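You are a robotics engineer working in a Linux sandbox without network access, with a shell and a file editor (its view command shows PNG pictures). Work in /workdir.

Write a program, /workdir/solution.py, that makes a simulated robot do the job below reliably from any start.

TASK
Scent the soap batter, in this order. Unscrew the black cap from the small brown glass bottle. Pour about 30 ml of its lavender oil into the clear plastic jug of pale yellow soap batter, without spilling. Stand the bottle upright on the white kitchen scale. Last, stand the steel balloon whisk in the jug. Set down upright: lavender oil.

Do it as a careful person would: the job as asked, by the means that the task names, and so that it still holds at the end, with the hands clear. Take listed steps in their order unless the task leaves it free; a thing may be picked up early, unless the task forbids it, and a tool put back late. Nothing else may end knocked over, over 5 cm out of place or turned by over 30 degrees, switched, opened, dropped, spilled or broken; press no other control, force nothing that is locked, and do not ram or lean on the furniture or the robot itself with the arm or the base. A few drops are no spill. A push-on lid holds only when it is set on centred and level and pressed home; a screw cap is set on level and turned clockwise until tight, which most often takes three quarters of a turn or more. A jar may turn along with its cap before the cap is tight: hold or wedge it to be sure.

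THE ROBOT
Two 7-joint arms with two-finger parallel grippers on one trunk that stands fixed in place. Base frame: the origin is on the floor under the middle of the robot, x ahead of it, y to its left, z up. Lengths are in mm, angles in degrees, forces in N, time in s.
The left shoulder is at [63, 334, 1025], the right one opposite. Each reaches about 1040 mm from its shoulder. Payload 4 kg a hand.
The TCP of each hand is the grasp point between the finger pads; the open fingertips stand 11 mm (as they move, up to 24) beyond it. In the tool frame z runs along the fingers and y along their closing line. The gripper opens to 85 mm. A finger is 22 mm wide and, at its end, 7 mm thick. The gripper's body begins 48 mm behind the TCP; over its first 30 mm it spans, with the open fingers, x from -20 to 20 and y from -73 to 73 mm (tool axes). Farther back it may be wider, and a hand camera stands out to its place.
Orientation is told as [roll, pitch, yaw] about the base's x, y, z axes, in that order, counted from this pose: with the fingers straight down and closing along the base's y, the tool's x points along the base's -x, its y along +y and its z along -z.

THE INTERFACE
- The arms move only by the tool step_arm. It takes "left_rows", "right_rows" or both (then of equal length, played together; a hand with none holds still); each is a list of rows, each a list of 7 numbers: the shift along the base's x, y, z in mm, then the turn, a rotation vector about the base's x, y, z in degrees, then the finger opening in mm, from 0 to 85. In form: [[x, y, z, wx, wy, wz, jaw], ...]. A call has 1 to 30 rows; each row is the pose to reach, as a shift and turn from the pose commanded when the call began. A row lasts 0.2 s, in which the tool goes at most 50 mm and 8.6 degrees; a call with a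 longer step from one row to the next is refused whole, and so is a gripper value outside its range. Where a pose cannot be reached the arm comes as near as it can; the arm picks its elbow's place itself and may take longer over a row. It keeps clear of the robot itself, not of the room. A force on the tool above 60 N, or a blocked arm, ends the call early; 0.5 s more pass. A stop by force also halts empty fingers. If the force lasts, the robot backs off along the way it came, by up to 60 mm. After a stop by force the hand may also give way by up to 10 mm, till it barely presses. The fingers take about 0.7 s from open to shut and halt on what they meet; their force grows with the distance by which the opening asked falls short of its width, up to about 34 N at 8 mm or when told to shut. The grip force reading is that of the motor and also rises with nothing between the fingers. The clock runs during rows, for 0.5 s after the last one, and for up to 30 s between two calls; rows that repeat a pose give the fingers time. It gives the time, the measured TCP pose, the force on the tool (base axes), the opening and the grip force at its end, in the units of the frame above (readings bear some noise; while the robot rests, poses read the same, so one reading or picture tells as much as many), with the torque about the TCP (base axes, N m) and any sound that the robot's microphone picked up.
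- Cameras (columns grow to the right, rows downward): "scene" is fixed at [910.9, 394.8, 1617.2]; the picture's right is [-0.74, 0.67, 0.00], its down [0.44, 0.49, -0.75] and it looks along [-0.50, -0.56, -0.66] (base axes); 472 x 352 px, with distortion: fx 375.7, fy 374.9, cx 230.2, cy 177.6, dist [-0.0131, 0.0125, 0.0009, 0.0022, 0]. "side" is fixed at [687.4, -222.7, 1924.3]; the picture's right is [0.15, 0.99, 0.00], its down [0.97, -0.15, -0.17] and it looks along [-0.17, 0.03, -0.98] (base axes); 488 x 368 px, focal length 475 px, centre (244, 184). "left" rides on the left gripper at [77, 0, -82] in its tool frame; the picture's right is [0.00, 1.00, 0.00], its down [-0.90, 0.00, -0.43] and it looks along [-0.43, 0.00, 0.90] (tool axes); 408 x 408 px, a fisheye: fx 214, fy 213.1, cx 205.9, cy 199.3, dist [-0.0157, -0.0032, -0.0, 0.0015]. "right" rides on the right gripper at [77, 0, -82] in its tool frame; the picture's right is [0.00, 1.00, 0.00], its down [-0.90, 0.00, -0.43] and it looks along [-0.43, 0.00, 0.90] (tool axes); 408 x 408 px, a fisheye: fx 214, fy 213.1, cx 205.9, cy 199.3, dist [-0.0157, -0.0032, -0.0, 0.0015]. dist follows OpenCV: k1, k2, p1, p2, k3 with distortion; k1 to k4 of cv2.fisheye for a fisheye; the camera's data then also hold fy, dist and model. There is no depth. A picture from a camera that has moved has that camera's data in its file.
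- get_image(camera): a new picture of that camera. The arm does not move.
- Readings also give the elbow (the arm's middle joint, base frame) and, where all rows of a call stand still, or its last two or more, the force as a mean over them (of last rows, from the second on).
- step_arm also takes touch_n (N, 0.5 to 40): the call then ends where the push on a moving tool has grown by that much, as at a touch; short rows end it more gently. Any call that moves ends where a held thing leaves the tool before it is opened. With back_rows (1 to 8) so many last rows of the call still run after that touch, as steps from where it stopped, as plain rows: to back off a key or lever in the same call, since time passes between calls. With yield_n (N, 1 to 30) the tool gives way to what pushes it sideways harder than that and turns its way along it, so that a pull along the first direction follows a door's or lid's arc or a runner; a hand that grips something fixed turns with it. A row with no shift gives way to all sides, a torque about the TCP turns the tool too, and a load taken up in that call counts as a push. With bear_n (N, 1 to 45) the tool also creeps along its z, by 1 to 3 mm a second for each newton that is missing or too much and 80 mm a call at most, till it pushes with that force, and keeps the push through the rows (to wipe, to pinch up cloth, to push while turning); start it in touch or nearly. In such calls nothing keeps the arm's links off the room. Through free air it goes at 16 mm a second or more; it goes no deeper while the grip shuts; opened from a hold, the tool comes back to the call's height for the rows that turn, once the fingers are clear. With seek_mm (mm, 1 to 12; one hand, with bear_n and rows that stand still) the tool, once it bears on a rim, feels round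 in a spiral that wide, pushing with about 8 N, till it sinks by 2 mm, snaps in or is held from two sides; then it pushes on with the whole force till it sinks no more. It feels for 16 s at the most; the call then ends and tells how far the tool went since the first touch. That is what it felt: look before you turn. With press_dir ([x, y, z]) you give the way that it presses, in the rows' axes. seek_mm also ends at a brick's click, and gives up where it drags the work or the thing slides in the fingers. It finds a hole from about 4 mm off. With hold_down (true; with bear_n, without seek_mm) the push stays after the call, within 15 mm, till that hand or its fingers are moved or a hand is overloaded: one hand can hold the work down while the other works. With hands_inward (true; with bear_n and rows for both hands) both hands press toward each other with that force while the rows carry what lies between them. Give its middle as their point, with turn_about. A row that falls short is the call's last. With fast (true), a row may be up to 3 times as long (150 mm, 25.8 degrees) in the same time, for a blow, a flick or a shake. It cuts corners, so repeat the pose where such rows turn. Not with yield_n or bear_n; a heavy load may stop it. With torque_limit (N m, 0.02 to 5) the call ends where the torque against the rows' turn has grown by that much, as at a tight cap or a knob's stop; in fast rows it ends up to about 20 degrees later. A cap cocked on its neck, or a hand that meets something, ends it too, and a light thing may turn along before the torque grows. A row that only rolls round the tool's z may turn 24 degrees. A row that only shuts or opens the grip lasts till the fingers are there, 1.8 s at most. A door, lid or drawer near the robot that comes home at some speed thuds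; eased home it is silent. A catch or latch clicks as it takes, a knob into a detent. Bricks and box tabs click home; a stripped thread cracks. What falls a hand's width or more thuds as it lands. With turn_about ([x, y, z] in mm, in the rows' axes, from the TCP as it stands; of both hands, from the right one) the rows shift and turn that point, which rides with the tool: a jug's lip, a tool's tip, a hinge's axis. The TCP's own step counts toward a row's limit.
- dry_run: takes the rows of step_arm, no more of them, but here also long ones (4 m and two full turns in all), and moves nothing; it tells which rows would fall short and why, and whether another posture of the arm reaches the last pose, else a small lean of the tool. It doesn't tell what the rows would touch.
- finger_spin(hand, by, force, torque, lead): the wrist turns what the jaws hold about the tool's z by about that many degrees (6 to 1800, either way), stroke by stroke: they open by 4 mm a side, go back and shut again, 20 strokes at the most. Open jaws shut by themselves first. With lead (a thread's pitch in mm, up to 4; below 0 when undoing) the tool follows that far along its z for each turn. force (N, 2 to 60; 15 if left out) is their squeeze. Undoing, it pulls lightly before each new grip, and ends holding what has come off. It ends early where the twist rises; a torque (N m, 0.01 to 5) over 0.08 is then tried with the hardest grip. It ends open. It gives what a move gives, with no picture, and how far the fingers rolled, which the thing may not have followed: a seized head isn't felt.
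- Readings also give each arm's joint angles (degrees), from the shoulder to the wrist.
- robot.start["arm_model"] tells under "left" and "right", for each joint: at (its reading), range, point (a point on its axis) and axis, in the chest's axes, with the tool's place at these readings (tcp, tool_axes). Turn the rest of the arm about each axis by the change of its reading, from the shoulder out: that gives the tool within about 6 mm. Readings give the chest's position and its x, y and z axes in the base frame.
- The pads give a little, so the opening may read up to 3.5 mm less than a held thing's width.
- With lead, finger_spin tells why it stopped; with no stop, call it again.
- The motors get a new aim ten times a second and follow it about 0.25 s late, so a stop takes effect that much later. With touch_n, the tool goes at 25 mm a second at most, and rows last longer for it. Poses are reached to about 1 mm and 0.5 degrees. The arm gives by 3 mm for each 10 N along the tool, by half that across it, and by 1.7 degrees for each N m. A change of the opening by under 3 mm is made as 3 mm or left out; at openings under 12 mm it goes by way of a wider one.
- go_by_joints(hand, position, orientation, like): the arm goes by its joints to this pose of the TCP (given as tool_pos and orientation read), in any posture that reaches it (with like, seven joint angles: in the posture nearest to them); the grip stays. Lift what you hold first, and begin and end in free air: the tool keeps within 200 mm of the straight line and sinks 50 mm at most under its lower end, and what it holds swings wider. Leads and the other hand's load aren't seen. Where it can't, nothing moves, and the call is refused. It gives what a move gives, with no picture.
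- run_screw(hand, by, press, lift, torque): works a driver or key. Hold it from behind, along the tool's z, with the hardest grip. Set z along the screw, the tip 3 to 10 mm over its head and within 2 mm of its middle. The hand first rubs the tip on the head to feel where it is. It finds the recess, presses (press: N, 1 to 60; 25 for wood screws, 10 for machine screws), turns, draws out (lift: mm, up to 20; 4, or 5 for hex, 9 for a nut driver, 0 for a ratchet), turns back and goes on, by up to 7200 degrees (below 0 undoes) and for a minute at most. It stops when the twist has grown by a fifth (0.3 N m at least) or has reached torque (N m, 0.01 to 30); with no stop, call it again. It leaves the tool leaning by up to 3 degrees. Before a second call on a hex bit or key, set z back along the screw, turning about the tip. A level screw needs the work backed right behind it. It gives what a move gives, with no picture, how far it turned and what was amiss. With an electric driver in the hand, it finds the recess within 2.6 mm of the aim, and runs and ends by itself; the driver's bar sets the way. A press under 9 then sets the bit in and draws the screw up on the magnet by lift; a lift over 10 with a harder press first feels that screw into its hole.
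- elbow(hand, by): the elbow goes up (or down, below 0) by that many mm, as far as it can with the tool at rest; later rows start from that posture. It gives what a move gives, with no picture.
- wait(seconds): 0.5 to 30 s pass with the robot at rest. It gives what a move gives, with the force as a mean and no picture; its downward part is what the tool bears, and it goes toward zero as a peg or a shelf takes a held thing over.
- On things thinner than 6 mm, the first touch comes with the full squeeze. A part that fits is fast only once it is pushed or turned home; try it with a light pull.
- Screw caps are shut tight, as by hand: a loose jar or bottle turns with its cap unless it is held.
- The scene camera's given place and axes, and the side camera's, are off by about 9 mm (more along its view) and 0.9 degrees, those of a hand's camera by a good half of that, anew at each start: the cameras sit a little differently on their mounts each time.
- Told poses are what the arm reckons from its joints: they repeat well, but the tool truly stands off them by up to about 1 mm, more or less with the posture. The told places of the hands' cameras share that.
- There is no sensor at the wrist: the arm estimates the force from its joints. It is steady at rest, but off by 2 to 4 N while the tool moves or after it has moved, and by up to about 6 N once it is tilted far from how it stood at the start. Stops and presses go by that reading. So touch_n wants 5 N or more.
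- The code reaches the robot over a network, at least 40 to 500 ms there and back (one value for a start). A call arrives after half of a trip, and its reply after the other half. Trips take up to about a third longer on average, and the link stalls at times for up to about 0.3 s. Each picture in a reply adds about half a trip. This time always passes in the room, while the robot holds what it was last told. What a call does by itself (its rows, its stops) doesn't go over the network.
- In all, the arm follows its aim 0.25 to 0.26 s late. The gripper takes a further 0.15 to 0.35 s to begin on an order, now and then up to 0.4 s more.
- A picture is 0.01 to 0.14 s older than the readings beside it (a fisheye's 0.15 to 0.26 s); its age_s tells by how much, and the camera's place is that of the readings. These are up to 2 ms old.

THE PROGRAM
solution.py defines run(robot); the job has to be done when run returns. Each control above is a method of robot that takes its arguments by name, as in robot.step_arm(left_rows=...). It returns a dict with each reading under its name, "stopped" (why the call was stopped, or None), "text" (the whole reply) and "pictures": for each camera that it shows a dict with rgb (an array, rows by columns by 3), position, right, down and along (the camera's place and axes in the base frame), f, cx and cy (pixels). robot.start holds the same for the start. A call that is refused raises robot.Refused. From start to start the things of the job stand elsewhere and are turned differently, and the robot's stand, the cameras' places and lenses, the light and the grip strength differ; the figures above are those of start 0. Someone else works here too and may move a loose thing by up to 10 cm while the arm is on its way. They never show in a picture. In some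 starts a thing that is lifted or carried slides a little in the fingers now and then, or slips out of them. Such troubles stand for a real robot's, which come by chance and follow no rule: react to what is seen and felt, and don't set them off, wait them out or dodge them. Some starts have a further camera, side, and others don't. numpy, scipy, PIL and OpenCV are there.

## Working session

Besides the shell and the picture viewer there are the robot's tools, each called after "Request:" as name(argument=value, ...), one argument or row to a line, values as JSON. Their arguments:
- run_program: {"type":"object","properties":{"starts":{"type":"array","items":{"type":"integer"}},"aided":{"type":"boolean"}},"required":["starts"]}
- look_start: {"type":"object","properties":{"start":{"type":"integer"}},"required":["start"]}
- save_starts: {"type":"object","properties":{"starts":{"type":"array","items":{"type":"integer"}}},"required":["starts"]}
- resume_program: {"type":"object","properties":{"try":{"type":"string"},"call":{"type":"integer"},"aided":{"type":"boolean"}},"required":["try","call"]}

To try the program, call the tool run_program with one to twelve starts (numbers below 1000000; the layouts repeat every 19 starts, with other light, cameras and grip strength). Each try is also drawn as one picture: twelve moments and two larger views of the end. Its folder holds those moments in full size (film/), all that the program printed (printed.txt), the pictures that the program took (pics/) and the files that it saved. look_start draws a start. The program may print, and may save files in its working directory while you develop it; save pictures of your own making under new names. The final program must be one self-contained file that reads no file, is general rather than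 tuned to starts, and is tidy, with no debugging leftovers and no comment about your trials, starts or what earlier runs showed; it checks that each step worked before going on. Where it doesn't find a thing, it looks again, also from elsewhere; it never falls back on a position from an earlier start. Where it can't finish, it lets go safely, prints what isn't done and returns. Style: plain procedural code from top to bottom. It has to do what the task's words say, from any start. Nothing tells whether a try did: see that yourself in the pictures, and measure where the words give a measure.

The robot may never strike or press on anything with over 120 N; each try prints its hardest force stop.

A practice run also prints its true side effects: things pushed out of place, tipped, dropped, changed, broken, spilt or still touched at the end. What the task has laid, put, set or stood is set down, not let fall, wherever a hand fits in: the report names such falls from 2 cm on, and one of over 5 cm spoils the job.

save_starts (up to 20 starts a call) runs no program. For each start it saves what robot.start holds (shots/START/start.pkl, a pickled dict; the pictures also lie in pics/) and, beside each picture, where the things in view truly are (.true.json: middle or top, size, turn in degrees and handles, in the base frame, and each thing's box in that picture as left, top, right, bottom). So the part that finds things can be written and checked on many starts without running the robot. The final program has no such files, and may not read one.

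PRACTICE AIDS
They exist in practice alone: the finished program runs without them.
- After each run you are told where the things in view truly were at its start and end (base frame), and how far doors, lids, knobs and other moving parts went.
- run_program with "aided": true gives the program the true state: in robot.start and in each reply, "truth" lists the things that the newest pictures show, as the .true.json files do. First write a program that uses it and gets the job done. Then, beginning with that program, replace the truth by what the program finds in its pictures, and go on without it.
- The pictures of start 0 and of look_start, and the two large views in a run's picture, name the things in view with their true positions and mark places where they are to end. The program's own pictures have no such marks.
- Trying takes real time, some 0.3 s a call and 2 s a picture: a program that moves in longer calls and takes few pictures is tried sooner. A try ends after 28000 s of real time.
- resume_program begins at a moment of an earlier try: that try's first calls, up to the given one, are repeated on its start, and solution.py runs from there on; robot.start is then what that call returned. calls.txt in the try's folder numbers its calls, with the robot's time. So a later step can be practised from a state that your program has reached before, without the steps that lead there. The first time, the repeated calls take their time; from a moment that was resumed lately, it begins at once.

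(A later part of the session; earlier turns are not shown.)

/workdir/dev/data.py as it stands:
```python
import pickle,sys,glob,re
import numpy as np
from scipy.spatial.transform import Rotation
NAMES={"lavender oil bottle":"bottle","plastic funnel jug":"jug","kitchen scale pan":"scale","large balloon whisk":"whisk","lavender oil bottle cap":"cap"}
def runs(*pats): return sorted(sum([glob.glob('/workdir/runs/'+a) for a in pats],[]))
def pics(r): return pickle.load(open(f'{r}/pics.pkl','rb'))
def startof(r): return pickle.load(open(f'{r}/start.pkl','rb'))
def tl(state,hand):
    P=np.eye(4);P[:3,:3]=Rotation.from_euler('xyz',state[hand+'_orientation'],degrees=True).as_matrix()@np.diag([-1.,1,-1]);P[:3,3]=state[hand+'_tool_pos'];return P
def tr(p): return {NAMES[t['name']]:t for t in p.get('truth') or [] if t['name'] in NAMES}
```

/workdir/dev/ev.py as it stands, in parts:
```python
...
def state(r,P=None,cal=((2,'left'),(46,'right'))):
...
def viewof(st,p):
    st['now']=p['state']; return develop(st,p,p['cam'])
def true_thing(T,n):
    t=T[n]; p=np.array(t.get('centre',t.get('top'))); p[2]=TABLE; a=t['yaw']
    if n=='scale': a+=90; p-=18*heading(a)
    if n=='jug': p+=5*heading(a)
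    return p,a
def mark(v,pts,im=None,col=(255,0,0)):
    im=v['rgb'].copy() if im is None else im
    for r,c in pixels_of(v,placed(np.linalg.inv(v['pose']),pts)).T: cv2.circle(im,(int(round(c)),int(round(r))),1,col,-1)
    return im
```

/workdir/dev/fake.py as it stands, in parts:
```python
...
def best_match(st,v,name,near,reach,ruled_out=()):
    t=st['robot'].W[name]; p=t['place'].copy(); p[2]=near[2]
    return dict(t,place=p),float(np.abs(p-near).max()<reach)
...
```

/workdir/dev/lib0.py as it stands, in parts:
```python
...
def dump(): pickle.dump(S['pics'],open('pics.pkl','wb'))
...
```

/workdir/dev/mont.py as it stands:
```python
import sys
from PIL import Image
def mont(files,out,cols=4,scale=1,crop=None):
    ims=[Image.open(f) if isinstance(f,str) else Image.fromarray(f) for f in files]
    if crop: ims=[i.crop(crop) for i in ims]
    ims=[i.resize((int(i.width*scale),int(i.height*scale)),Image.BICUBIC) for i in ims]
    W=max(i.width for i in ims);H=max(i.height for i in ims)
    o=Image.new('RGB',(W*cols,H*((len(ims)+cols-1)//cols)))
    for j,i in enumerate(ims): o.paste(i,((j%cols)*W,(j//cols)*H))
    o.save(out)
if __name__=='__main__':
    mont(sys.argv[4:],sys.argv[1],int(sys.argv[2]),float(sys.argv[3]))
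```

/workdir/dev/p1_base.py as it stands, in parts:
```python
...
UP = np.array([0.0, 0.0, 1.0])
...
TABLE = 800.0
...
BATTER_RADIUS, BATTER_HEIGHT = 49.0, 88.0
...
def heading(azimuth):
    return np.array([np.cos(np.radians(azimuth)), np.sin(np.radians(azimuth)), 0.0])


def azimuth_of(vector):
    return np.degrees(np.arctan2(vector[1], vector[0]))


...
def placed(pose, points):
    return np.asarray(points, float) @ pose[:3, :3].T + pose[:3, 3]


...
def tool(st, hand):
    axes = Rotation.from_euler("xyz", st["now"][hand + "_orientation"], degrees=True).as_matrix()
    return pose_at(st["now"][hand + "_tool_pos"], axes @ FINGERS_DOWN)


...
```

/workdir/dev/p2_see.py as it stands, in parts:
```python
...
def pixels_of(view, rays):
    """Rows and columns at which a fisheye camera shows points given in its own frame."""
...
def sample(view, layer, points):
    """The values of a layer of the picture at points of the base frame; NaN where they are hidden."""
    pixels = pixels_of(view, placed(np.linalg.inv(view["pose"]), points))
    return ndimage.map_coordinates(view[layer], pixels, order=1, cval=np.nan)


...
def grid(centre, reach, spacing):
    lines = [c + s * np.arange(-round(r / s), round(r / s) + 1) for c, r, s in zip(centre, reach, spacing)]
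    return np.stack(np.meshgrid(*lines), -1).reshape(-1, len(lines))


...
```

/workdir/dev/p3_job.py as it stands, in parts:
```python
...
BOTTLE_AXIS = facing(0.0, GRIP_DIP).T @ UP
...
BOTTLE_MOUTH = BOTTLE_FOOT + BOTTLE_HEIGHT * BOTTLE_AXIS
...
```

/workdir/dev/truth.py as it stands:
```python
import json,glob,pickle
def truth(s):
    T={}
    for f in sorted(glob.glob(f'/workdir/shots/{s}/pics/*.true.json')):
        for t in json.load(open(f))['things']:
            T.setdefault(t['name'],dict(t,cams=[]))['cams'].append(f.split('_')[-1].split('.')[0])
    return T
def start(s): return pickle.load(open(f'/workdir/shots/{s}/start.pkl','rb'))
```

View /workdir/dev/b.png

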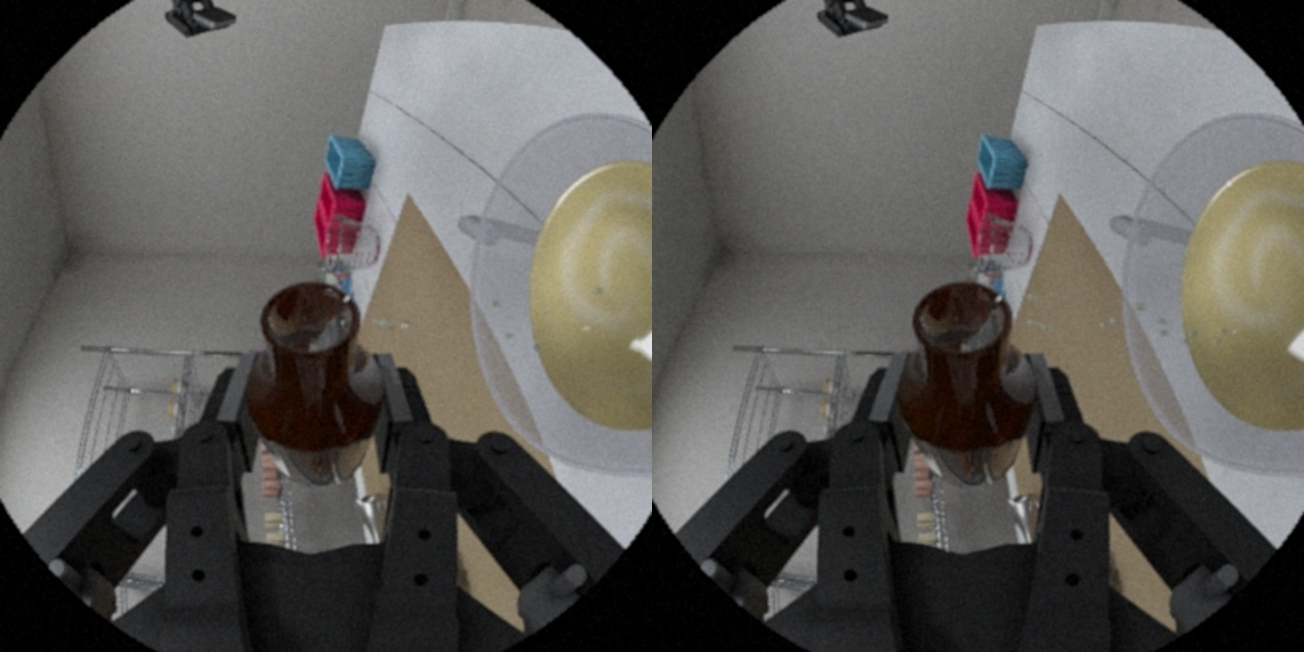

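View /workdir/dev/a.png

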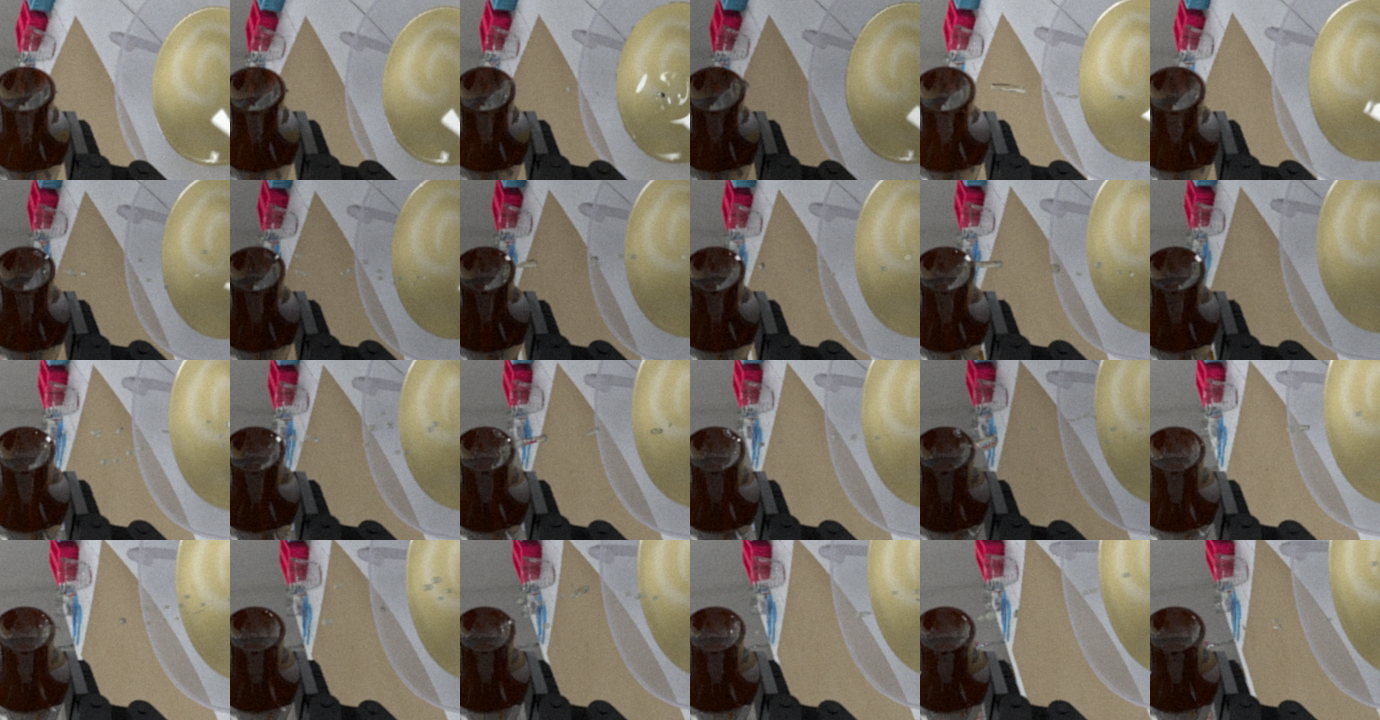

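```bash
cd /workdir/dev && cat > v6.py <<'E'
from ev import *
exec(open('p3_job.py').read())
W={1:108,5:107,21:106,23:106,25:107,26:108,27:0,28:105,29:104,30:105,31:107,32:105,33:106,34:107,35:104,37:109,38:106,39:108,40:108,41:104,42:106,43:104,44:104,45:105}
D=[]
for r in runs('011_*','012_*','013_*','014_*'):
    s=int(r.split('start')[-1]); P=pics(r)
    if s not in W: continue
    st=state(r,P)
    idx=[i for i,p in enumerate(P) if p['cam']=='left' and (tl(p['state'],'left')[:3,:3]@BOTTLE_AXIS)[2]<.75 and 30<p['state']['left_gripper_width']<43]
    seq=[]
    for i in idx:
        if i+1 in idx and P[i]['state']['left_orientation']==P[i+1]['state']['left_orientation'] and not (seq and seq[-1]['i']==i-1):
            a,b=viewof(st,P[i]),viewof(st,P[i+1])
            keep=lambda v:{k:v[k] for k in ('rgb','pose','f','fy','cx','cy','dist')}
            seq.append(dict(i=i,a=keep(a),b=keep(b),seen=np.isfinite(a['light']),mouth=placed(tool(st,'left'),BOTTLE_MOUTH),tilt=np.degrees(np.arccos((tool(st,'left')[:3,:3]@BOTTLE_AXIS)[2]))))
    if seq: D.append((r[-11:],W[s],seq)); print(r[-11:],W[s],[round(x['tilt'],1) for x in seq][::3])
pickle.dump(D,open('pours.pkl','wb'))
E
python3 v6.py
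```

```text
/011_start1 108 [np.float64(55.9), np.float64(61.6), np.float64(67.7), np.float64(73.7), np.float64(80.1)]
/011_start5 107 [np.float64(55.9), np.float64(62.0), np.float64(68.1), np.float64(74.0), np.float64(79.8)]
012_start21 106 [np.float64(56.1), np.float64(61.8), np.float64(68.0), np.float64(73.9), np.float64(80.0)]
012_start23 106 [np.float64(56.1), np.float64(62.0), np.float64(68.1), np.float64(74.1), np.float64(79.9)]
012_start25 107 [np.float64(56.0), np.float64(61.9), np.float64(67.7), np.float64(73.7), np.float64(79.6)]
012_start26 108 [np.float64(56.2), np.float64(62.0), np.float64(68.1), np.float64(74.1), np.float64(80.2)]
012_start28 105 [np.float64(56.2), np.float64(62.1), np.float64(68.2), np.float64(74.0), np.float64(79.8)]
012_start29 104 [np.float64(56.0), np.float64(61.7), np.float64(67.8), np.float64(73.8), np.float64(79.9)]
012_start30 105 [np.float64(56.0), np.float64(62.0), np.float64(68.0), np.float64(73.9), np.float64(80.0)]
012_start31 107 [np.float64(55.9), np.float64(61.8), np.float64(68.0), np.float64(73.8), np.float64(80.0)]
012_start32 105 [np.float64(56.0), np.float64(62.1), np.float64(68.0), np.float64(73.8), np.float64(80.2)]
012_start33 106 [np.float64(56.0), np.float64(61.8), np.float64(67.7), np.float64(73.8), np.float64(80.0)]
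012_start34 107 [np.float64(55.8), np.float64(62.0), np.float64(67.8), np.float64(73.9), np.float64(79.9)]
013_start27 0 [np.float64(50.0), np.float64(55.9), np.float64(61.7), np.float64(68.1), np.float64(74.0), np.float64(79.8), np.float64(85.7), np.float64(91.7)]
013_start32 105 [np.float64(50.1), np.float64(55.9), np.float64(62.2), np.float64(68.0), np.float64(74.0), np.float64(79.9), np.float64(86.1)]
014_start33 106 [np.float64(49.8), np.float64(55.7), np.float64(62.0), np.float64(68.0), np.float64(73.9), np.float64(80.0), np.float64(85.8)]
014_start35 104 [np.float64(50.1), np.float64(56.2), np.float64(61.9), np.float64(67.9), np.float64(74.1), np.float64(80.0), np.float64(86.0)]
014_start37 109 [np.float64(49.9), np.float64(55.8), np.float64(62.1), np.float64(68.1), np.float64(73.8), np.float64(79.9), np.float64(86.0)]
014_start38 106 [np.float64(50.0), np.float64(56.0), np.float64(61.9), np.float64(68.1), np.float64(73.9), np.float64(80.0), np.float64(86.0)]
014_start39 108 [np.float64(50.0), np.float64(56.0), np.float64(62.1), np.float64(68.1), np.float64(74.0), np.float64(80.2), np.float64(86.0)]
014_start40 108 [np.float64(49.7), np.float64(56.1), np.float64(62.1), np.float64(67.9), np.float64(74.1), np.float64(80.0), np.float64(86.0)]
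014_start41 104 [np.float64(50.2), np.float64(55.9), np.float64(61.8), np.float64(68.2), np.float64(74.2), np.float64(80.0), np.float64(85.7)]
014_start42 106 [np.float64(49.9), np.float64(55.8), np.float64(61.9), np.float64(68.0), np.float64(73.9), np.float64(80.0), np.float64(85.9), np.float64(91.7)]
014_start43 104 [np.float64(49.9), np.float64(55.8), np.float64(61.8), np.float64(68.1), np.float64(74.1), np.float64(79.9), np.float64(85.9)]
014_start44 104 [np.float64(50.2), np.float64(55.7), np.float64(62.1), np.float64(68.0), np.float64(74.0), np.float64(79.8), np.float64(85.8), np.float64(92.1), np.float64(97.9), np.float64(103.9)]
014_start45 105 [np.float64(49.9), np.float64(56.0), np.float64(62.0), np.float64(68.0), np.float64(73.9), np.float64(79.8), np.float64(85.6)]
```

```bash
cd /workdir/dev && cat > v7.py <<'E'
from ev import *
D=pickle.load(open('pours.pkl','rb'))
K=float(sys.argv[1]); mode=sys.argv[2]; SIG=float(sys.argv[3])
def stat(x):
    views=[x['a'],x['b']]
    if mode=='rgb':
        shades=[cv2.GaussianBlur(v['rgb'].astype(np.float32),(0,0),SIG) for v in views]
    else:
        shades=[cv2.GaussianBlur(v['rgb'].mean(2),(0,0),SIG) for v in views]
    details=[s/cv2.GaussianBlur(s+10,(0,0),6.0) for s in shades]
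    change=np.abs(details[0]-details[1])*cv2.GaussianBlur(shades[0]+10,(0,0),6.0)
    edges=np.minimum(*[cv2.morphologyEx(s,cv2.MORPH_GRADIENT,np.ones((3,3))) for s in shades])
    pts=grid(x['mouth']-62*UP,[15,15,38],[1.5,1.5,1.])
    if mode=='rgb':
        ex=(change-K*edges).max(2); change=change.mean(2)
    else: ex=change-K*edges
    v=dict(views[0],c=change,e=ex)
    g=np.nanmedian(sample(v,'c',pts))
    return np.nanmax(sample(v,'e',pts)),g
for n,w,seq in sorted(D,key=lambda d:d[1]):
    o=[stat(x) for x in seq]; g=np.median([b for a,b in o])
    print(n[-10:].replace('start',''),f'{w:3d}',f'{g:.2f}','   '*int(round((seq[0]['tilt']-50)/2)),*[f'{min(a/(b+float(sys.argv[4])),99):2.0f}' for a,b in o])
print(' '*15,*[f'{t%100:2d}' for t in range(50,106,2)])
E
python3 v7.py 0.5 grey 1.0 0.1;  python3 v7.py 0.5 rgb 1.0 0.1
```

```text
13_27   0 0.84   4  6  9  7  9  5  6  6  8 10  7  7 15 31 57 80 66 23 61 19 18 27
12_29 104 0.60            6  4  4  3  7 10  7  6 26 10 68 62 82
14_35 104 0.93   7  3  9 14 11 11  8  4  6  6  3  8 86 19 12 15 19 29 31 28 22
14_41 104 0.67   3  4  2  3  2  3  3  3  3  3  3  3 43 42 40 44 37 36 54 25 37
14_43 104 1.00  11 12 11  3  4  4  4  5  4  4  4  3 40 20 23 21 35 33 33 37 36
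14_44 104 1.19   4  4  4  4  4  5  4  4  4  4  5  4  4 36 41 37 34 58 16 32 16 16 15 35 11 16 14 10
12_28 105 0.66            3  3  3  3  3  4  3  2  5 79 48 33 39
12_30 105 1.12            3  3  3  6  9 13  9  9 23 24 58 58 47
12_32 105 1.02            4  4  4  4  4  9  5  4  3  5 43 36 23
13_32 105 1.20   6  5  5  4 10  4  4  4  4  5  4  4 45 23 24 32 26 34 28 32 35
14_45 105 0.62   4  2  3  3  2  2  4  3  4  4  4  5 62 74 30 70 99 45 56 58 27
12_21 106 0.81            4  3  5  4  9  3  4  3  4 76 62 25 31
12_23 106 0.69            3 99  3 61  3  4  4  3  3 96 85 61 78
12_33 106 1.07            4 11  4  4  4  3  3  3  4 63 34 23 30
14_33 106 1.15   4  4  3  3  4  3  3  4  3  3  6 25 42 50 44 58 36 47 60 36
14_38 106 0.84  19 12  3  6 11  3  2  3  3  7  7 67 99 53 38 51 70 58 16 86
14_42 106 1.16   4  3  3  8  4  4  4  3  6  3  3  3  4 33 52 58 57 38 39 45 66 43
011_5 107 1.00            6  3  3  2  4  5  4  6 36 23 46 40 37
12_25 107 1.16            6  3  4  3  4  6  3 16 14 74 59 67 76
12_31 107 0.84           13  2  3  4  3  3  4 20 22 76 64 49 47
12_34 107 0.50            2  9  6  3  2 10  4  6 15 70 61 37 39
011_1 108 1.17            3  4  3  4  4  4  3  4 16 45 47 26 40
12_26 108 1.01            3  3  5  4  7  4  4 18 40 23 34 26 33
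14_39 108 1.72   4 10  6  6  9  4  5  4  4  4  5 22 18 18 13 24 14 22 19 20
14_40 108 1.66   4  9  3  4  3  6  4  4  4  5 99 11 15 20 23 32 16 42 29 42 38
14_37 109 1.27   3  6  7  5  7  3  3  4  5  6 26 16 41 31 27 30 33 37 43 42 38
                50 52 54 56 58 60 62 64 66 68 70 72 74 76 78 80 82 84 86 88 90 92 94 96 98  0  2  4
13_27   0 0.88   5  6  8  8  9  6  5  7  8 13  7  8 20 35 75 88 76 25 71 23 24 27
12_29 104 0.64            7  4  5  3  7 11  7  8 36  8 77 73 93
14_35 104 0.95   7  3  8 15 12 12  8  5  7  7  3  8 99 24 14 16 23 31 30 34 27
14_41 104 0.68   3  4  3  3  3  4  3  3  3  3  3  3 46 45 46 47 37 42 60 26 38
14_43 104 1.03  12 15 11  3  4  4  4  6  5  4  4  4 40 25 28 22 40 36 37 47 46
14_44 104 1.28   4  4  4  4  4  5  4  5  4  5  5  4  4 43 43 41 33 66 19 34 19 18 21 34 17 18 14 10
12_28 105 0.73            3  3  6  3  3  4  5  4  8 85 55 40 49
12_30 105 1.14            3  3  3  8 11 13  9 10 31 25 70 75 60
12_32 105 1.06            5  4  4  4  4  9  5  4  3  5 47 47 28
13_32 105 1.22   6  5  6  4 10  4  4  4  4  5  5  5 46 29 27 42 34 36 34 46 48
14_45 105 0.65   4  4  4  3  2  3  6  3  3  4  4  6 63 90 34 63 99 58 61 63 31
12_21 106 0.83            5  4  7  4 10  3  4  3  4 79 64 30 32
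12_23 106 0.72            3 99  3 67  3  4  6  4  4 99 90 70 96
12_33 106 1.09            4 12  6  4  4  4  4  3  4 63 37 23 30
14_33 106 1.18   5  9  3  4  4  4  4  4  4  3  8 26 52 54 45 64 47 48 65 43
14_38 106 0.94  18 18  4  7 12  5  4  4  4  7 14 84 99 58 47 58 73 67 19 99
14_42 106 1.21   4  4  4  8  5  4  4  4  6  4  4  4  4 37 52 60 58 38 41 46 66 44
011_5 107 1.10            7  6  3  5  6  5  4  8 41 33 67 59 48
12_25 107 1.22           10  4  4  4  4  6  4 21 19 85 67 79 85
12_31 107 0.85           13  3  4  4  4  3  4 25 25 85 76 55 53
12_34 107 0.56            2 10  8  3  3 10  4  6 17 74 62 39 44
011_1 108 1.24            4  4  4  5  4  4  4  5 17 45 48 26 46
12_26 108 1.12            3  3  6  5  7  4  4 24 46 26 41 29 37
14_39 108 1.74   5 10  6  9  9  5  5  5  5  4  6 26 21 23 17 25 18 25 25 26
14_40 108 1.73   7 10  5  5  8  7  5  4  5  6 99 10 20 26 29 34 23 57 40 52 51
14_37 109 1.29   4  6  8  6  8  4  3  5  6  6 30 20 46 41 34 39 44 45 52 53 49
                50 52 54 56 58 60 62 64 66 68 70 72 74 76 78 80 82 84 86 88 90 92 94 96 98  0  2  4
```

```bash
cd /workdir/dev && python3 - <<'E'
from ev import *
D={n[-10:].replace('start',''):seq for n,w,seq in pickle.load(open('pours.pkl','rb'))}
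ims=[]
for n,t in (('12_29',72),('12_30',72),('12_25',70),('12_31',70),('12_26',70),('14_40',70),('14_37',70),('14_37',72),('12_23',58),('14_38',50),('14_35',56),('14_33',72)):
    x=min(D[n],key=lambda x:abs(x['tilt']-t))
    r,c=pixels_of(x['a'],placed(np.linalg.inv(x['a']['pose']),[x['mouth']-62*UP]))[:,0].astype(int)
    c0=int(np.clip(c-110,0,408-220)); cut=lambda im:im[r-50:r+50,c0:c0+220]
    d=np.clip(128+6*cv2.GaussianBlur(x['a']['rgb'].astype(float)-x['b']['rgb'],(0,0),1),0,255).astype(np.uint8)
    ims+=[cv2.putText(cut(x['a']['rgb']).copy(),f'{n} {t}',(2,12),0,.4,(255,0,0)),cut(x['b']['rgb']),cut(mark(x['a'],grid(x['mouth']-62*UP,[15,15,38],[15,15,38]),d))]
mont(ims,'a.png',6,1.1)
E
```

```text
(no output)
```

View /workdir/dev/a.png

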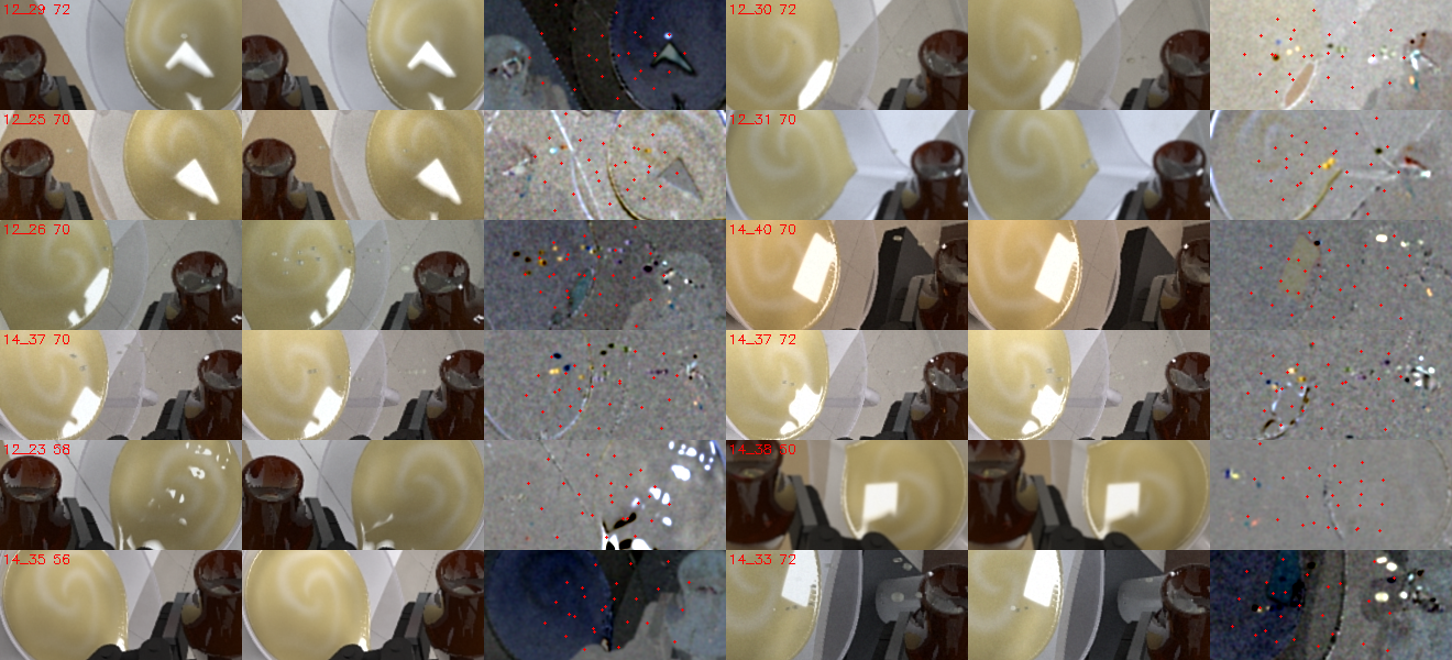

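```bash
cd /workdir/dev && cat > v7.py <<'E'
from ev import *
D=pickle.load(open('pours.pkl','rb'))
K=float(sys.argv[1]); MID,HALF,WID=map(float,sys.argv[2:5])
def stat(x):
    views=[x['a'],x['b']]
    a,b=[cv2.GaussianBlur(v['rgb']+10.0,(0,0),1.0) for v in views]
    change=np.abs(a-b*cv2.GaussianBlur(a,(0,0),6.0)/cv2.GaussianBlur(b,(0,0),6.0))
    edges=np.minimum(*[cv2.morphologyEx(s,cv2.MORPH_GRADIENT,np.ones((3,3))) for s in (a,b)])
    pts=grid(x['mouth']-MID*UP,[WID,WID,HALF],[1.5,1.5,1.])
    v=dict(views[0],c=change.mean(2),e=(change-K*edges).max(2))
    return np.nanmax(sample(v,'e',pts)),np.nanmedian(sample(v,'c',pts))
for n,w,seq in sorted(D,key=lambda d:d[1]):
    o=[stat(x) for x in seq]; g=np.median([b for a,b in o])
    print(n[-10:].replace('start',''),f'{w:3d}',f'{g:.2f}','   '*int(round((seq[0]['tilt']-50)/2)),*[f'{min(a/(b+float(sys.argv[5])),99):2.0f}' for a,b in o])
print(' '*15,*[f'{t%100:2d}' for t in range(50,106,2)])
E
python3 v7.py 0.6 45 22 15 0.2
```

```text
13_27   0 0.68   4  6  8  7 13  7  5  6  6 10  3  7 23 71 25 37 23 27 22 22 21 27
12_29 104 0.56            3  6  5  2  6 16  5  3  3  7 41 45 46
14_35 104 0.44   6  2  6 27 21 46  9  4 11 12  3  7 99 31 45 38 50 39 40 34 47
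14_41 104 0.50   3  2  2  2  3  3  2  2  3  2  3  3 43 60 35 40 41 37 63 39 47
14_43 104 0.95  11 12 10  3  3  4  4  4  3  3  5  3 42 73 54 32 42 59 50 42 45
14_44 104 1.25   3  4  4  4  4  4  4  4  3  4  4  4  4 39 22 15 24 18 17 31 21 17 19 30 15 17 16 10
12_28 105 0.47            2  2  9  2  3  9  6  8  5 81 64 57 74
12_30 105 0.77            3  4  6  6  7 12  9 21 38 21 79 85 75
12_32 105 0.92            4  3  3  4  4  9  4  4  4  7 57 59 48
13_32 105 0.97   5  4  5  4 11  3  4  3  5  6  4  4 44 81 44 62 52 53 40 46 47
14_45 105 0.53   3  3  3  2  3  2  4  2  3  3  3  4 64 89 41 60 45 55 71 61 41
12_21 106 0.63            3  3  7  3 11  3  3  3  4 95 69 48 61
12_23 106 0.60            2 61  3 39  3  3  4  3  4 71 36 41 38
12_33 106 0.87            3 11  5  3  4  3  3  6  4 69 50 56 45
14_33 106 0.93   7 15  6  4  4  3  4  4  3  3  6 31 64 61 69 38 40 55 75 41
14_38 106 0.51  14 16  8  8 11  8  5  4  6  6  7 62 99 99 52 55 23 48 23 44
14_42 106 1.14   3  4  3 11  4  4  4  3  7  3  3  3  4 56 43 60 51 39 38 40 34 24
011_5 107 0.91            9  4  4  4  7  5  3  6 42 16 24 34 38
12_25 107 1.14            4  3  4  4  4  4  3 20 18 15 20 29 18
12_31 107 0.72           17  2  3  3  3  3  3 19 42 53 54 47 28
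12_34 107 0.48            2  9  6  2  2  8  7  5 32 65 58 31 81
011_1 108 1.16            3  3  3  4  4  4  4  4 17 43 19 28 33
12_26 108 1.01            3  3  4  4  9  3  4 18 57 43 57 46 53
14_39 108 1.07   9  7 10 11 13  5  4  7  5  4  5 63 49 74 65 55 32 73 54 69
14_40 108 0.98  11 11  3  6 15 16  6  4  7  7 93  9 61 54 93 59 60 57 46 51 53
14_37 109 0.93   3  5  7  4  9  4  3  5  7  4 22 17 62 71 62 59 63 51 37 59 57
                50 52 54 56 58 60 62 64 66 68 70 72 74 76 78 80 82 84 86 88 90 92 94 96 98  0  2  4
```

```bash
cd /workdir/dev && python3 - <<'E'
s=open('v7.py').read()
s=s.replace("    v=dict(views[0],c=","""    eye=views[0]['pose'][:3,3]
    behind=eye+(pts-eye)*((TABLE+BATTER_HEIGHT-eye[2])/np.minimum(pts[:,2:]-eye[2],-1))
    pts=pts[np.linalg.norm((behind-JUG)[:,:2],axis=1)>float(sys.argv[6])]
    v=dict(views[0],c=""")
s=s.replace("    o=[stat","    JUG=true_thing({**tr({'truth':startof(runs('*'+n.strip('/'))[0])['truth']})},'jug')[0]\n    o=[stat")
open('v7.py','w').write(s)
E
python3 v7.py 0.6 55 32 15 0.2 60
```

```text
13_27   0 0.62   3  6  5  4  4  2  2  3  2  3  3  3 24 19 27 28 23 28 24 23 23 25
12_29 104 0.47            2  6  2  3  4  2  3  2  2  3 43 55 54
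14_35 104 0.37   3  2  2  8  2  6  3  4  4  3  3  7 21 36 39 46 60 43 44 38 36
14_41 104 0.49   2  2  2  2  2  2  2  2  3  2  3  3 44 68 34 40 50 44 70 44 49
14_43 104 0.89   4  3  4  3  4  4  4  3  3  3  4  3 44 38 48 35 38 53 54 45 49
14_44 104 1.25   3  4  4  3  3  4  3  4  3  4  4  4  4 16 22 15 24 18 17 31 21 17 19 30 15 16 16 10
12_28 105 0.39            2  2  3  3  2  9  3  2  3 88 74 41 46
12_30 105 0.61            3  4  3  3  5  6  6  3 22 22 49 39 41
12_32 105 0.89            4  3  3  3  4  3  4  3  3  8 17 36 38
13_32 105 0.92   3  3  3  3  3  3  3  4  4  4  4  4 46 60 47 55 58 60 43 46 51
14_45 105 0.48   3  2  2  2  3  2  2  2  2  4  3  4 69 97 49 69 48 59 78 73 48
12_21 106 0.59            3  3  3  3  6  3  3  3  3 99 82 62 79
12_23 106 0.53            2  2  2  2  3  3  3  3  3  3 38 47 44
12_33 106 0.85            3  4  3  3  3  3  3  6  4 37 48 61 36
14_33 106 0.93   6 15  3  3  3  3  3  4  3  3  5 34 36 61 77 34 39 47 59 35
14_38 106 0.41   4  2 10  2  2  3  2  3  2  2  3 36 19 39 27 46 31 51 26 48
14_42 106 1.10   3  4  3  4  3  4  3  3  3  3  3  3  3 26 40 38 51 41 39 41 34 25
011_5 107 0.75            4  3  2  2  3  3  4  9 51 21 29 39 40
12_25 107 1.07            4  3  3  3  4  4  3 21 18 16 21 29 18
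12_31 107 0.67            7  2  3  3  3  3  3 19 44 38 30 49 21
12_34 107 0.46            2  7  6  2  2  7  7  5 36 69 62 35 86
011_1 108 1.17            3  3  4  4  4  3  3  3 17 41 19 27 34
12_26 108 0.85            3  2  3  3  3  3  4 20 24 17 25 26 26
14_39 108 0.93   9  8 11  3  9  3  4  3  2  3  3 34 60 53 37 33 20 49 39 47
14_40 108 0.82  12 12  3  3  3  4  3  3  3  3 97  9 69 62 58 66 54 61 52 53 57
14_37 109 0.88   3  5  8  4  9  3  3  5  4  4 23 16 24 27 33 25 23 22 29 27 28
                50 52 54 56 58 60 62 64 66 68 70 72 74 76 78 80 82 84 86 88 90 92 94 96 98  0  2  4
```

```bash
cd /workdir/dev && cat > v8.py <<'E'
from ev import *
for r in runs(*sys.argv[1:]):
    P=pics(r); st=state(r,P); T=tr({'truth':startof(r)['truth']}); o=[]
    for p in P: T={**tr(p),**T}
    for p in P:
        if 'in_place' in p['tag']:
            n='scale' if 'on_scale' in p['tag'] else 'jug'
            pl,az=true_thing(T,n); v=viewof(st,p)
            th,m=best_match(st,v,n,pl,140.)
            eye=v['pose'][:3,3]-(88 if n=='jug' else 18)*UP
            a,b=pl-eye,th['place']-eye
            ang=np.degrees(np.arccos(a@b/np.linalg.norm(a)/np.linalg.norm(b)))
            d=th['place']-pl; f=heading(azimuth_of(a))
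            o.append(f"{p['cam'][0]}{n[0]} d{np.hypot(*a[:2]):.0f} m{m:.2f} al{d@f:+3.0f} ac{np.cross(f,d)[2]:+3.0f} {ang:.1f}")
    print(r[-2:],' | '.join(o[:5]))
E
python3 v8.py '013_*' '014_*'; cat fake.py fk.sh
```

```text
27 rj d269 m0.45 al +2 ac +2 0.4 | rs d268 m0.92 al +5 ac +2 0.6 | lj d272 m0.41 al +6 ac -2 0.7
32 rj d271 m0.38 al +1 ac +3 0.5 | rs d266 m0.93 al +4 ac +5 0.7 | lj d273 m0.48 al +9 ac +1 0.9 | lj d258 m0.52 al +9 ac +1 1.0
33 rs d265 m0.91 al +0 ac +1 0.2 | rj d270 m0.50 al -2 ac +1 0.2 | rs d266 m0.92 al +3 ac +1 0.4 | lj d272 m0.43 al +7 ac +2 0.8
35 rs d266 m0.95 al +2 ac +3 0.5 | rj d270 m0.43 al -1 ac +5 0.7 | rs d266 m0.94 al +0 ac +5 0.7 | lj d269 m0.41 al +7 ac -1 0.7
36 rs d348 m0.18 al+95 ac-135 14.9 | rs d350 m0.20 al+124 ac-134 15.3 | rs d349 m0.17 al+126 ac-134 15.3 | rs d349 m0.15 al+135 ac-132 15.4 | rs d348 m0.17 al+128 ac-134 15.4
37 rs d270 m0.85 al +5 ac +6 0.9 | rj d270 m0.35 al +5 ac +2 0.6 | rs d270 m0.86 al +5 ac +7 1.0 | lj d273 m0.45 al +8 ac +1 0.9
38 rs d266 m0.91 al +4 ac +2 0.5 | rj d268 m0.38 al +4 ac -1 0.4 | rs d266 m0.89 al +5 ac +3 0.6 | lj d269 m0.42 al +3 ac +2 0.4
39 rs d267 m0.91 al +5 ac +2 0.6 | rj d269 m0.43 al +5 ac +2 0.5 | rs d267 m0.91 al +7 ac +2 0.7 | lj d276 m0.47 al +4 ac +3 0.6
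40 rs d269 m0.91 al +6 ac +0 0.6 | rj d267 m0.48 al +5 ac -0 0.5 | rs d269 m0.89 al +6 ac +0 0.6 | lj d273 m0.46 al +3 ac -1 0.3
41 rs d265 m0.86 al +5 ac +1 0.5 | rj d271 m0.34 al +1 ac +1 0.2 | rs d267 m0.85 al +5 ac +2 0.6 | lj d270 m0.44 al +3 ac +1 0.3
42 rs d267 m0.79 al +2 ac -2 0.4 | rj d269 m0.37 al +2 ac -3 0.4 | rs d266 m0.80 al +6 ac -2 0.6 | lj d351 m0.31 al +2 ac +4 0.5
43 rs d268 m0.86 al +4 ac +0 0.5 | rj d268 m0.44 al +3 ac +0 0.3 | rs d268 m0.87 al +5 ac +1 0.5 | lj d272 m0.42 al +3 ac -0 0.3
44 rs d264 m0.92 al +2 ac -2 0.3 | rj d270 m0.36 al +4 ac +1 0.4 | rj d268 m0.47 al +8 ac -2 0.9 | rj d266 m0.47 al +8 ac -2 0.9 | rj d267 m0.48 al +9 ac -2 0.9
45 rs d267 m0.90 al +3 ac +1 0.4 | rj d270 m0.39 al -0 ac -0 0.0 | rs d267 m0.88 al +2 ac +1 0.3 | lj d444 m0.26 al+15 ac +1 0.9 | lj d425 m0.28 al+17 ac -0 1.1
import sys,time,traceback,os
os.environ['OMP_NUM_THREADS']='1'; os.environ['OPENBLAS_NUM_THREADS']='1'
from truth import truth,start as start_of
src=''.join(open(f).read() for f in ('p1_base.py','p2_see.py','p3_job.py')); open('/tmp/sol%d.py'%os.getpid(),'w').write(src)
exec(compile(src,'/tmp/sol%d.py'%os.getpid(),'exec'))
np.set_printoptions(precision=0,suppress=True,linewidth=200)
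NAMES={"lavender oil bottle":"bottle","plastic funnel jug":"jug","kitchen scale pan":"scale","large balloon whisk":"whisk"}
class Fake:
    class Refused(Exception): pass
    def __init__(s,n,moved,seed):
        s.start=start_of(n); s.st=new_state(s); s.q={h:joints(s.st,h) for h in OTHER}; s.w={h:85. for h in OTHER}; s.cmd={h:s.pose(h) for h in OTHER}
        s.W={}; s.held={h:None for h in OTHER}; s.t=0; s.notes=[]; s.capped=True; s.least={}
        for k,t in truth(n).items():
            if k in NAMES:
                m=NAMES[k]; p=np.array(t.get('centre',t.get('top'))); p[2]=TABLE; a=t['yaw']
                if m=='scale': a+=90; p-=18*heading(a)
                if m=='jug': p+=5*heading(a)
                s.W[m]={'place':p,'azimuth':a}
        s.moved=moved; s.rs=np.random.default_rng(seed*100+n)
    def pose(s,h):
        t,a,_,_=forward(s.st,h,s.q[h][None]); return pose_at(t[0],Rotation.from_matrix(a[0]).as_matrix())
    def reply(s,stopped=None):
        r={'stopped':stopped}
        for h in OTHER:
            P=s.pose(h); r[h+'_tool_pos']=P[:3,3]; r[h+'_orientation']=Rotation.from_matrix(P[:3,:3]@FINGERS_DOWN).as_euler('xyz',degrees=True); r[h+'_joint angles']=s.q[h]; r[h+'_gripper_width']=s.w[h]
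            if s.held[h] and s.held[h][0]!='cap': s.W[s.held[h][0]]['place']=placed(P,s.held[h][1])
            m=s.moved
            if m and (np.linalg.norm(P[:3,3]-s.W[m]['place'])<180 if m in('bottle','whisk') else s.held[h] and np.linalg.norm((P[:3,3]-s.W[m.rstrip('2')]['place'])[:2])<90 and (m!='jug2' or s.held[h][0]=='whisk') and s.held[h][0]!='cap'):
                m=m.rstrip('2')
                for _ in range(100):
                    p=s.W[m]['place']+s.rs.uniform(60,100)*heading(s.rs.uniform(0,360))
                    pts=p+np.linspace(-90,90,5)[:,None]*heading(s.W[m]['azimuth'])*(m!='bottle')
                    if p[0]>335 and pts[:,0].max()<900 and gap_to_things({'things':s.W},pts,ignore=(m,)).min()>(90 if m=='scale' else 45): s.W[m]['place']=p; s.notes.append(f'moved {m} {p}'); break
                s.moved=None
        return r
    def check(s,h):
        c,r=arm_balls(s.st,h,s.q[h][None],s.w[h])
        g=(gap_to_things({'things':{'jug':s.W['jug']}},c)-r).min()
        tag=[f.name for f in traceback.extract_stack() if 'sol' in f.filename][1:3]
        if g<s.least.get('g',99): s.least={'g':round(g),'at':tag[-1]}
    def step_arm(s,left_rows=None,right_rows=None,touch_n=None):
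        h='left' if left_rows else 'right'; rows=left_rows or right_rows; B=s.cmd[h]; s.t+=.2*len(rows)+.8; last=B
        for row in rows:
            G=pose_at(B[:3,3]+row[:3],turn(row[3:6])@B[:3,:3])
            if not is_near(G,last,50,8.6): raise s.Refused('long row')
            last=G
            if touch_n and s.held[h] and row[2]<0:
                n=s.held[h][0]; z=placed(G,s.held[h][1])[2]
                lim={'bottle':TABLE+18*(gap_to_things({'things':{'scale':s.W['scale']}},G[:3,3]*[1,1,0]+TABLE*UP)<=0),'cap':TABLE+15,'whisk':TABLE+(85 if G[2,0]>.5 else 0)}[n]
                if z<lim: s.cmd[h]=s.pose(h); return s.reply('touch')
            q,miss=inverse(s.st,h,G[None],s.q[h][None],6); s.q[h]=q[0]; s.cmd[h]=G; s.check(h)
            if miss[0]>8: s.cmd[h]=s.pose(h); return s.reply('fell short')
            if row[6]>0: s.w[h]=row[6]; s.held[h]=None
            elif not s.held[h]:
                n='bottle' if h=='left' else 'cap' if G[2,3]>TABLE+70 else 'whisk'
                s.w[h]={'bottle':38.8,'cap':27.5,'whisk':17}[n]; s.held[h]=(n,CAP_POINT if n=='cap' else placed(np.linalg.inv(G),s.W[n]['place']))
        return s.reply()
    def go_by_joints(s,hand,position,orientation,like):
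        s.t+=1.5+np.abs(s.q[hand]-like).max()/50
        s.q[hand]=np.array(like); s.cmd[hand]=s.pose(hand); return s.reply()
    def wait(s,seconds): s.t+=seconds; return s.reply()
    def get_image(s,camera): return {'pictures':{camera:None}}
def calibrate(st,h,p): st['mounts'][h]=pose_at([77,0,-82],np.eye(3)); return True
def look(st,h): return None
def best_match(st,v,name,near,reach,ruled_out=()):
    t=st['robot'].W[name]; p=t['place'].copy(); p[2]=near[2]
    return dict(t,place=p),float(np.abs(p-near).max()<reach)
def unevenness(v,p): return 0.
def standing_whisk_score(v,j): return 1.
def oil_falls(st): return 1. if (tool(st,'left')[:3,:3]@BOTTLE_AXIS)[2]<np.cos(np.radians(73)) else -1.
def spy(name):
    f=globals()[name]
    def g(st,*a):
        st['robot'].notes.append(name+(f'{a[0]} bite {whisk_grip(st["things"]["whisk"],*a[0])[1]:.1f}' if a else '')); return f(st,*a)
    globals()[name]=g
for n in('lay_whisk_nearer','move_bottle_to_free_spot','grip_whisk'): spy(n)
if __name__=='__main__':
    _p=print
    for n in eval(sys.argv[1]):
        R=Fake(n,sys.argv[2] if len(sys.argv)>2 else None,int(sys.argv[3]) if len(sys.argv)>3 else 0); t=time.time()
        print=lambda *a:R.notes.append(' '.join(map(str,a)).replace(', with about 30 ml of oil poured.',''))
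        run(R); _p(n,f'cpu {time.time()-t:.0f} t {R.t:.0f}',*R.least.values(),' | '.join(R.notes),flush=True)
(timeout 550 python fake.py "range(0,19,2)" $@ > /tmp/a.txt 2>&1 & timeout 550 python fake.py "range(1,19,2)" $@ > /tmp/b.txt 2>&1; wait); cat /tmp/a.txt /tmp/b.txt | cut -c1-380
```

```bash
cd /workdir/dev && python3 - <<'E'
from ev import *
for r in runs('012_*','013_*','014_*'):
    P=pics(r); o=[];last=None
    for i,p in enumerate(P):
        T=tr(p)
        if 'bottle' in T and 33<p['state']['left_gripper_width']<42:
            x=placed(np.linalg.inv(tl(p['state'],'left')),T['bottle']['centre'])
            if last is None or np.linalg.norm(x-last)>2.5: o.append(f'b{i}{x.round().astype(int)}'); last=x
        if 'whisk' in T and 14<p['state']['right_gripper_width']<20:
            o.append(f"w{i}{placed(np.linalg.inv(tl(p['state'],'right')),T['whisk']['centre']).round().astype(int)}")
    print(r[-11:],*o)
E
grep -h "NOTE\|Trouble" ../runs/013_start27/printed.txt ../runs/014_start37/printed.txt ../runs/014_start38/printed.txt ../runs/012_*/printed.txt | cut -c1-170; grep -B2 "left the tool" ../runs/014_start3[78]/log.txt ../runs/013_start27/log.txt | sed 's/ q \[.*//' | cut -c9-210
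```

```text
012_start21 b9[3 1 5] b36[ 1 -1  6] w49[-51   0  -4] w50[-51  -1  -3] w51[-51  -1  -3] w52[-51  -1  -3] w53[-51  -1  -4]
012_start23 b9[ 3 -1  5] b15[-2  0  3] b42[0 0 0] w49[-55   0  17] w50[-55   0  17] w51[-55   0  17] w52[-55   0  17] w53[-55   0  17]
012_start25 b9[2 0 5] w49[-55   0  15] w50[-55  -1  15] w51[-55  -1  15] w52[-55  -1  15] w53[-54  -1  14]
012_start26 b9[2 1 5] b19[ 2 -1  7] w49[-53   0   0]
012_start27 b9[2 0 4]
012_start28 b9[2 0 5] w49[-55   0  17] w50[-55   0  20] w51[-55   0  20] w52[-55   0  20] w53[-59   0  19]
012_start29 b9[2 0 5] w49[-53   0   7] w50[-53  -1   7] w51[-53  -1   7] w52[-53  -1   7] w53[-53   0   6]
012_start30 b9[2 0 5] w49[-54   0  13] w50[-54   0  13] w51[-54   0  13] w52[-54   0  13] w53[-54  -1  13]
012_start31 b9[2 0 5] w49[-55   1  14] w50[-55   0  14] w51[-55   0  14] w52[-55   0  14] w53[-56  -1  13]
012_start32 b9[2 0 5]
012_start33 b9[3 0 5] b17[1 0 3] w49[-56   0  14]
012_start34 b9[2 0 6] w49[-54   0   4] w50[-54   0   4] w51[-54   0   4] w52[-54   0   4] w53[-54  -1   4]
013_start27 b13[2 1 6] b21[1 0 3] w72[-58   0  -6]
013_start32 b13[2 0 5] w69[-57   0  -6] w70[-57   0  -6]
014_start33 b13[3 1 5] b21[1 0 3] w69[-59   0  14]
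014_start35 b13[3 0 6] b65[-1  0 -1] w75[-58  -1  14]
014_start36 b13[2 0 5]
014_start37 b13[3 0 5] b75[0 0 4] w85[-57   1  12]
014_start38 b13[3 0 6] b25[3 1 4] w73[-59   0   5]
014_start39 b13[ 2 -1  4] b63[-1  0 -2] w69[-56   0  13]
014_start40 b13[1 0 5] w75[-56   0  13]
014_start41 b13[ 2 -1  6] b23[1 0 3] w71[-64   0  26]
014_start42 b17[4 0 7] b25[1 0 4] b49[0 0 1] b71[ 0  1 -3] w81[-58  -1  13]
014_start43 b13[3 1 5] b21[1 0 3] w71[-61   0   5]
014_start44 b17[3 0 6] b25[1 0 4]
014_start45 b13[ 2 -1  4] b39[0 1 3] w85[-56   0  14] w86[-57   0  13]
NOTE 202.2 pour_oil/carry_bottle/move/step ['stopped in row 9 (left hand): the held thing left the tool; the commanded pose is now the measured one']
Trouble in 'pour the oil': stopped in row 9 (left hand): the held thing left the tool; the commanded pose is now the measured one
NOTE 168.9 pour_oil/stand_bottle_on_scale/bring_bottle_over/carry_bottle/move/step ['stopped in row 8 (left hand): the held thing left the tool; the commanded pose is now
Trouble in 'pour the oil': stopped in row 8 (left hand): the held thing left the tool; the commanded pose is now the measured one
NOTE 259.1 pour_oil/pour_oil/carry_bottle/move/step ['stopped in row 7 (left hand): the held thing left the tool; the commanded pose is now the measured one']
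Trouble in 'pour the oil': stopped in row 7 (left hand): the held thing left the tool; the commanded pose is now the measured one
NOTE 387.6 stand_whisk_in_jug/move/step ['stopped in row 5 (right hand): the held thing left the tool; the commanded pose is now the measured one']
Trouble in 'stand the whisk in the jug': stopped in row 5 (right hand): the held thing left the tool; the commanded pose is now the measured one
NOTE 146.9 pour/stand_bottle_on_scale/move/step ['stopped in row 10 (left hand): the held thing left the tool; the commanded pose is now the measured one']
NOTE 311.8 stand_whisk_in_jug/move/step ['stopped in row 6 (right hand): the held thing left the tool; the commanded pose is now the measured one']
014_start37/log.txt-166.2 pour_oil/stand_bottle_on_scale/park/go_to_one_of/travel/follow_route right [429.9, -480.1, 1179.6] [0.1, 29.9, 180.0] F [1.5, 0.1, -2.0] w 45.6
014_start37/log.txt-166.9 pour_oil/stand_bottle_on_scale/park/go_to_one_of/travel/move/step right [430.0, -480.0, 1179.6] [0.1, 29.9, 180.0] F [1.6, 0.2, -1.9] w 45.6
014_start37/log.txt:168.9 pour_oil/stand_bottle_on_scale/bring_bottle_over/carry_bottle/move/step left [425.5, -108.5, 906.7] [-0.2, 64.8, 79.9] F [-1.3, -3.6, -1.5] w 12.2

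014_start37/log.txt-256.5 pour_oil/pour_oil/park/go_to_one_of/travel/follow_route right [430.0, -480.0, 1180.5] [0.0, 30.0, -179.9] F [0.2, 0.6, -1.3] w 85.1
014_start37/log.txt-257.2 pour_oil/pour_oil/park/go_to_one_of/travel/move/step right [430.1, -480.0, 1180.0] [0.0, 30.0, -179.8] F [0.2, 0.7, -1.3] w 85.1
014_start37/log.txt:259.1 pour_oil/pour_oil/carry_bottle/move/step left [546.3, 185.0, 922.6] [0.0, 64.9, 110.3] F [-1.3, -2.0, -1.0] w 28.5

014_start38/log.txt-385.9 stand_whisk_in_jug/grip_whisk/set_jaw/step right [767.7, -145.4, 826.0] [0.1, 5.3, -143.5] F [0.3, 0.4, 2.3] w 16.7
014_start38/log.txt-    = grip_whisk (138.0, -10, 0.0)
014_start38/log.txt:387.6 stand_whisk_in_jug/move/step right [762.6, -148.2, 876.9] [0.1, 5.2, -143.4] F [1.2, 1.5, 1.7] w 0.0

013_start27/log.txt-198.9 pour_oil/park/go_to_one_of/travel/follow_route right [429.6, -480.3, 1179.9] [-0.2, 30.3, -179.9] F [2.8, 1.5, 1.5] w 85.2
013_start27/log.txt-199.8 pour_oil/park/go_to_one_of/travel/move/step right [430.1, -480.0, 1179.8] [-0.2, 30.1, -179.9] F [2.8, 1.5, 1.5] w 85.2
013_start27/log.txt:202.2 pour_oil/carry_bottle/move/step left [351.0, 40.7, 924.2] [0.1, 64.8, 70.0] F [2.9, -1.2, -2.7] w 0.0
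```

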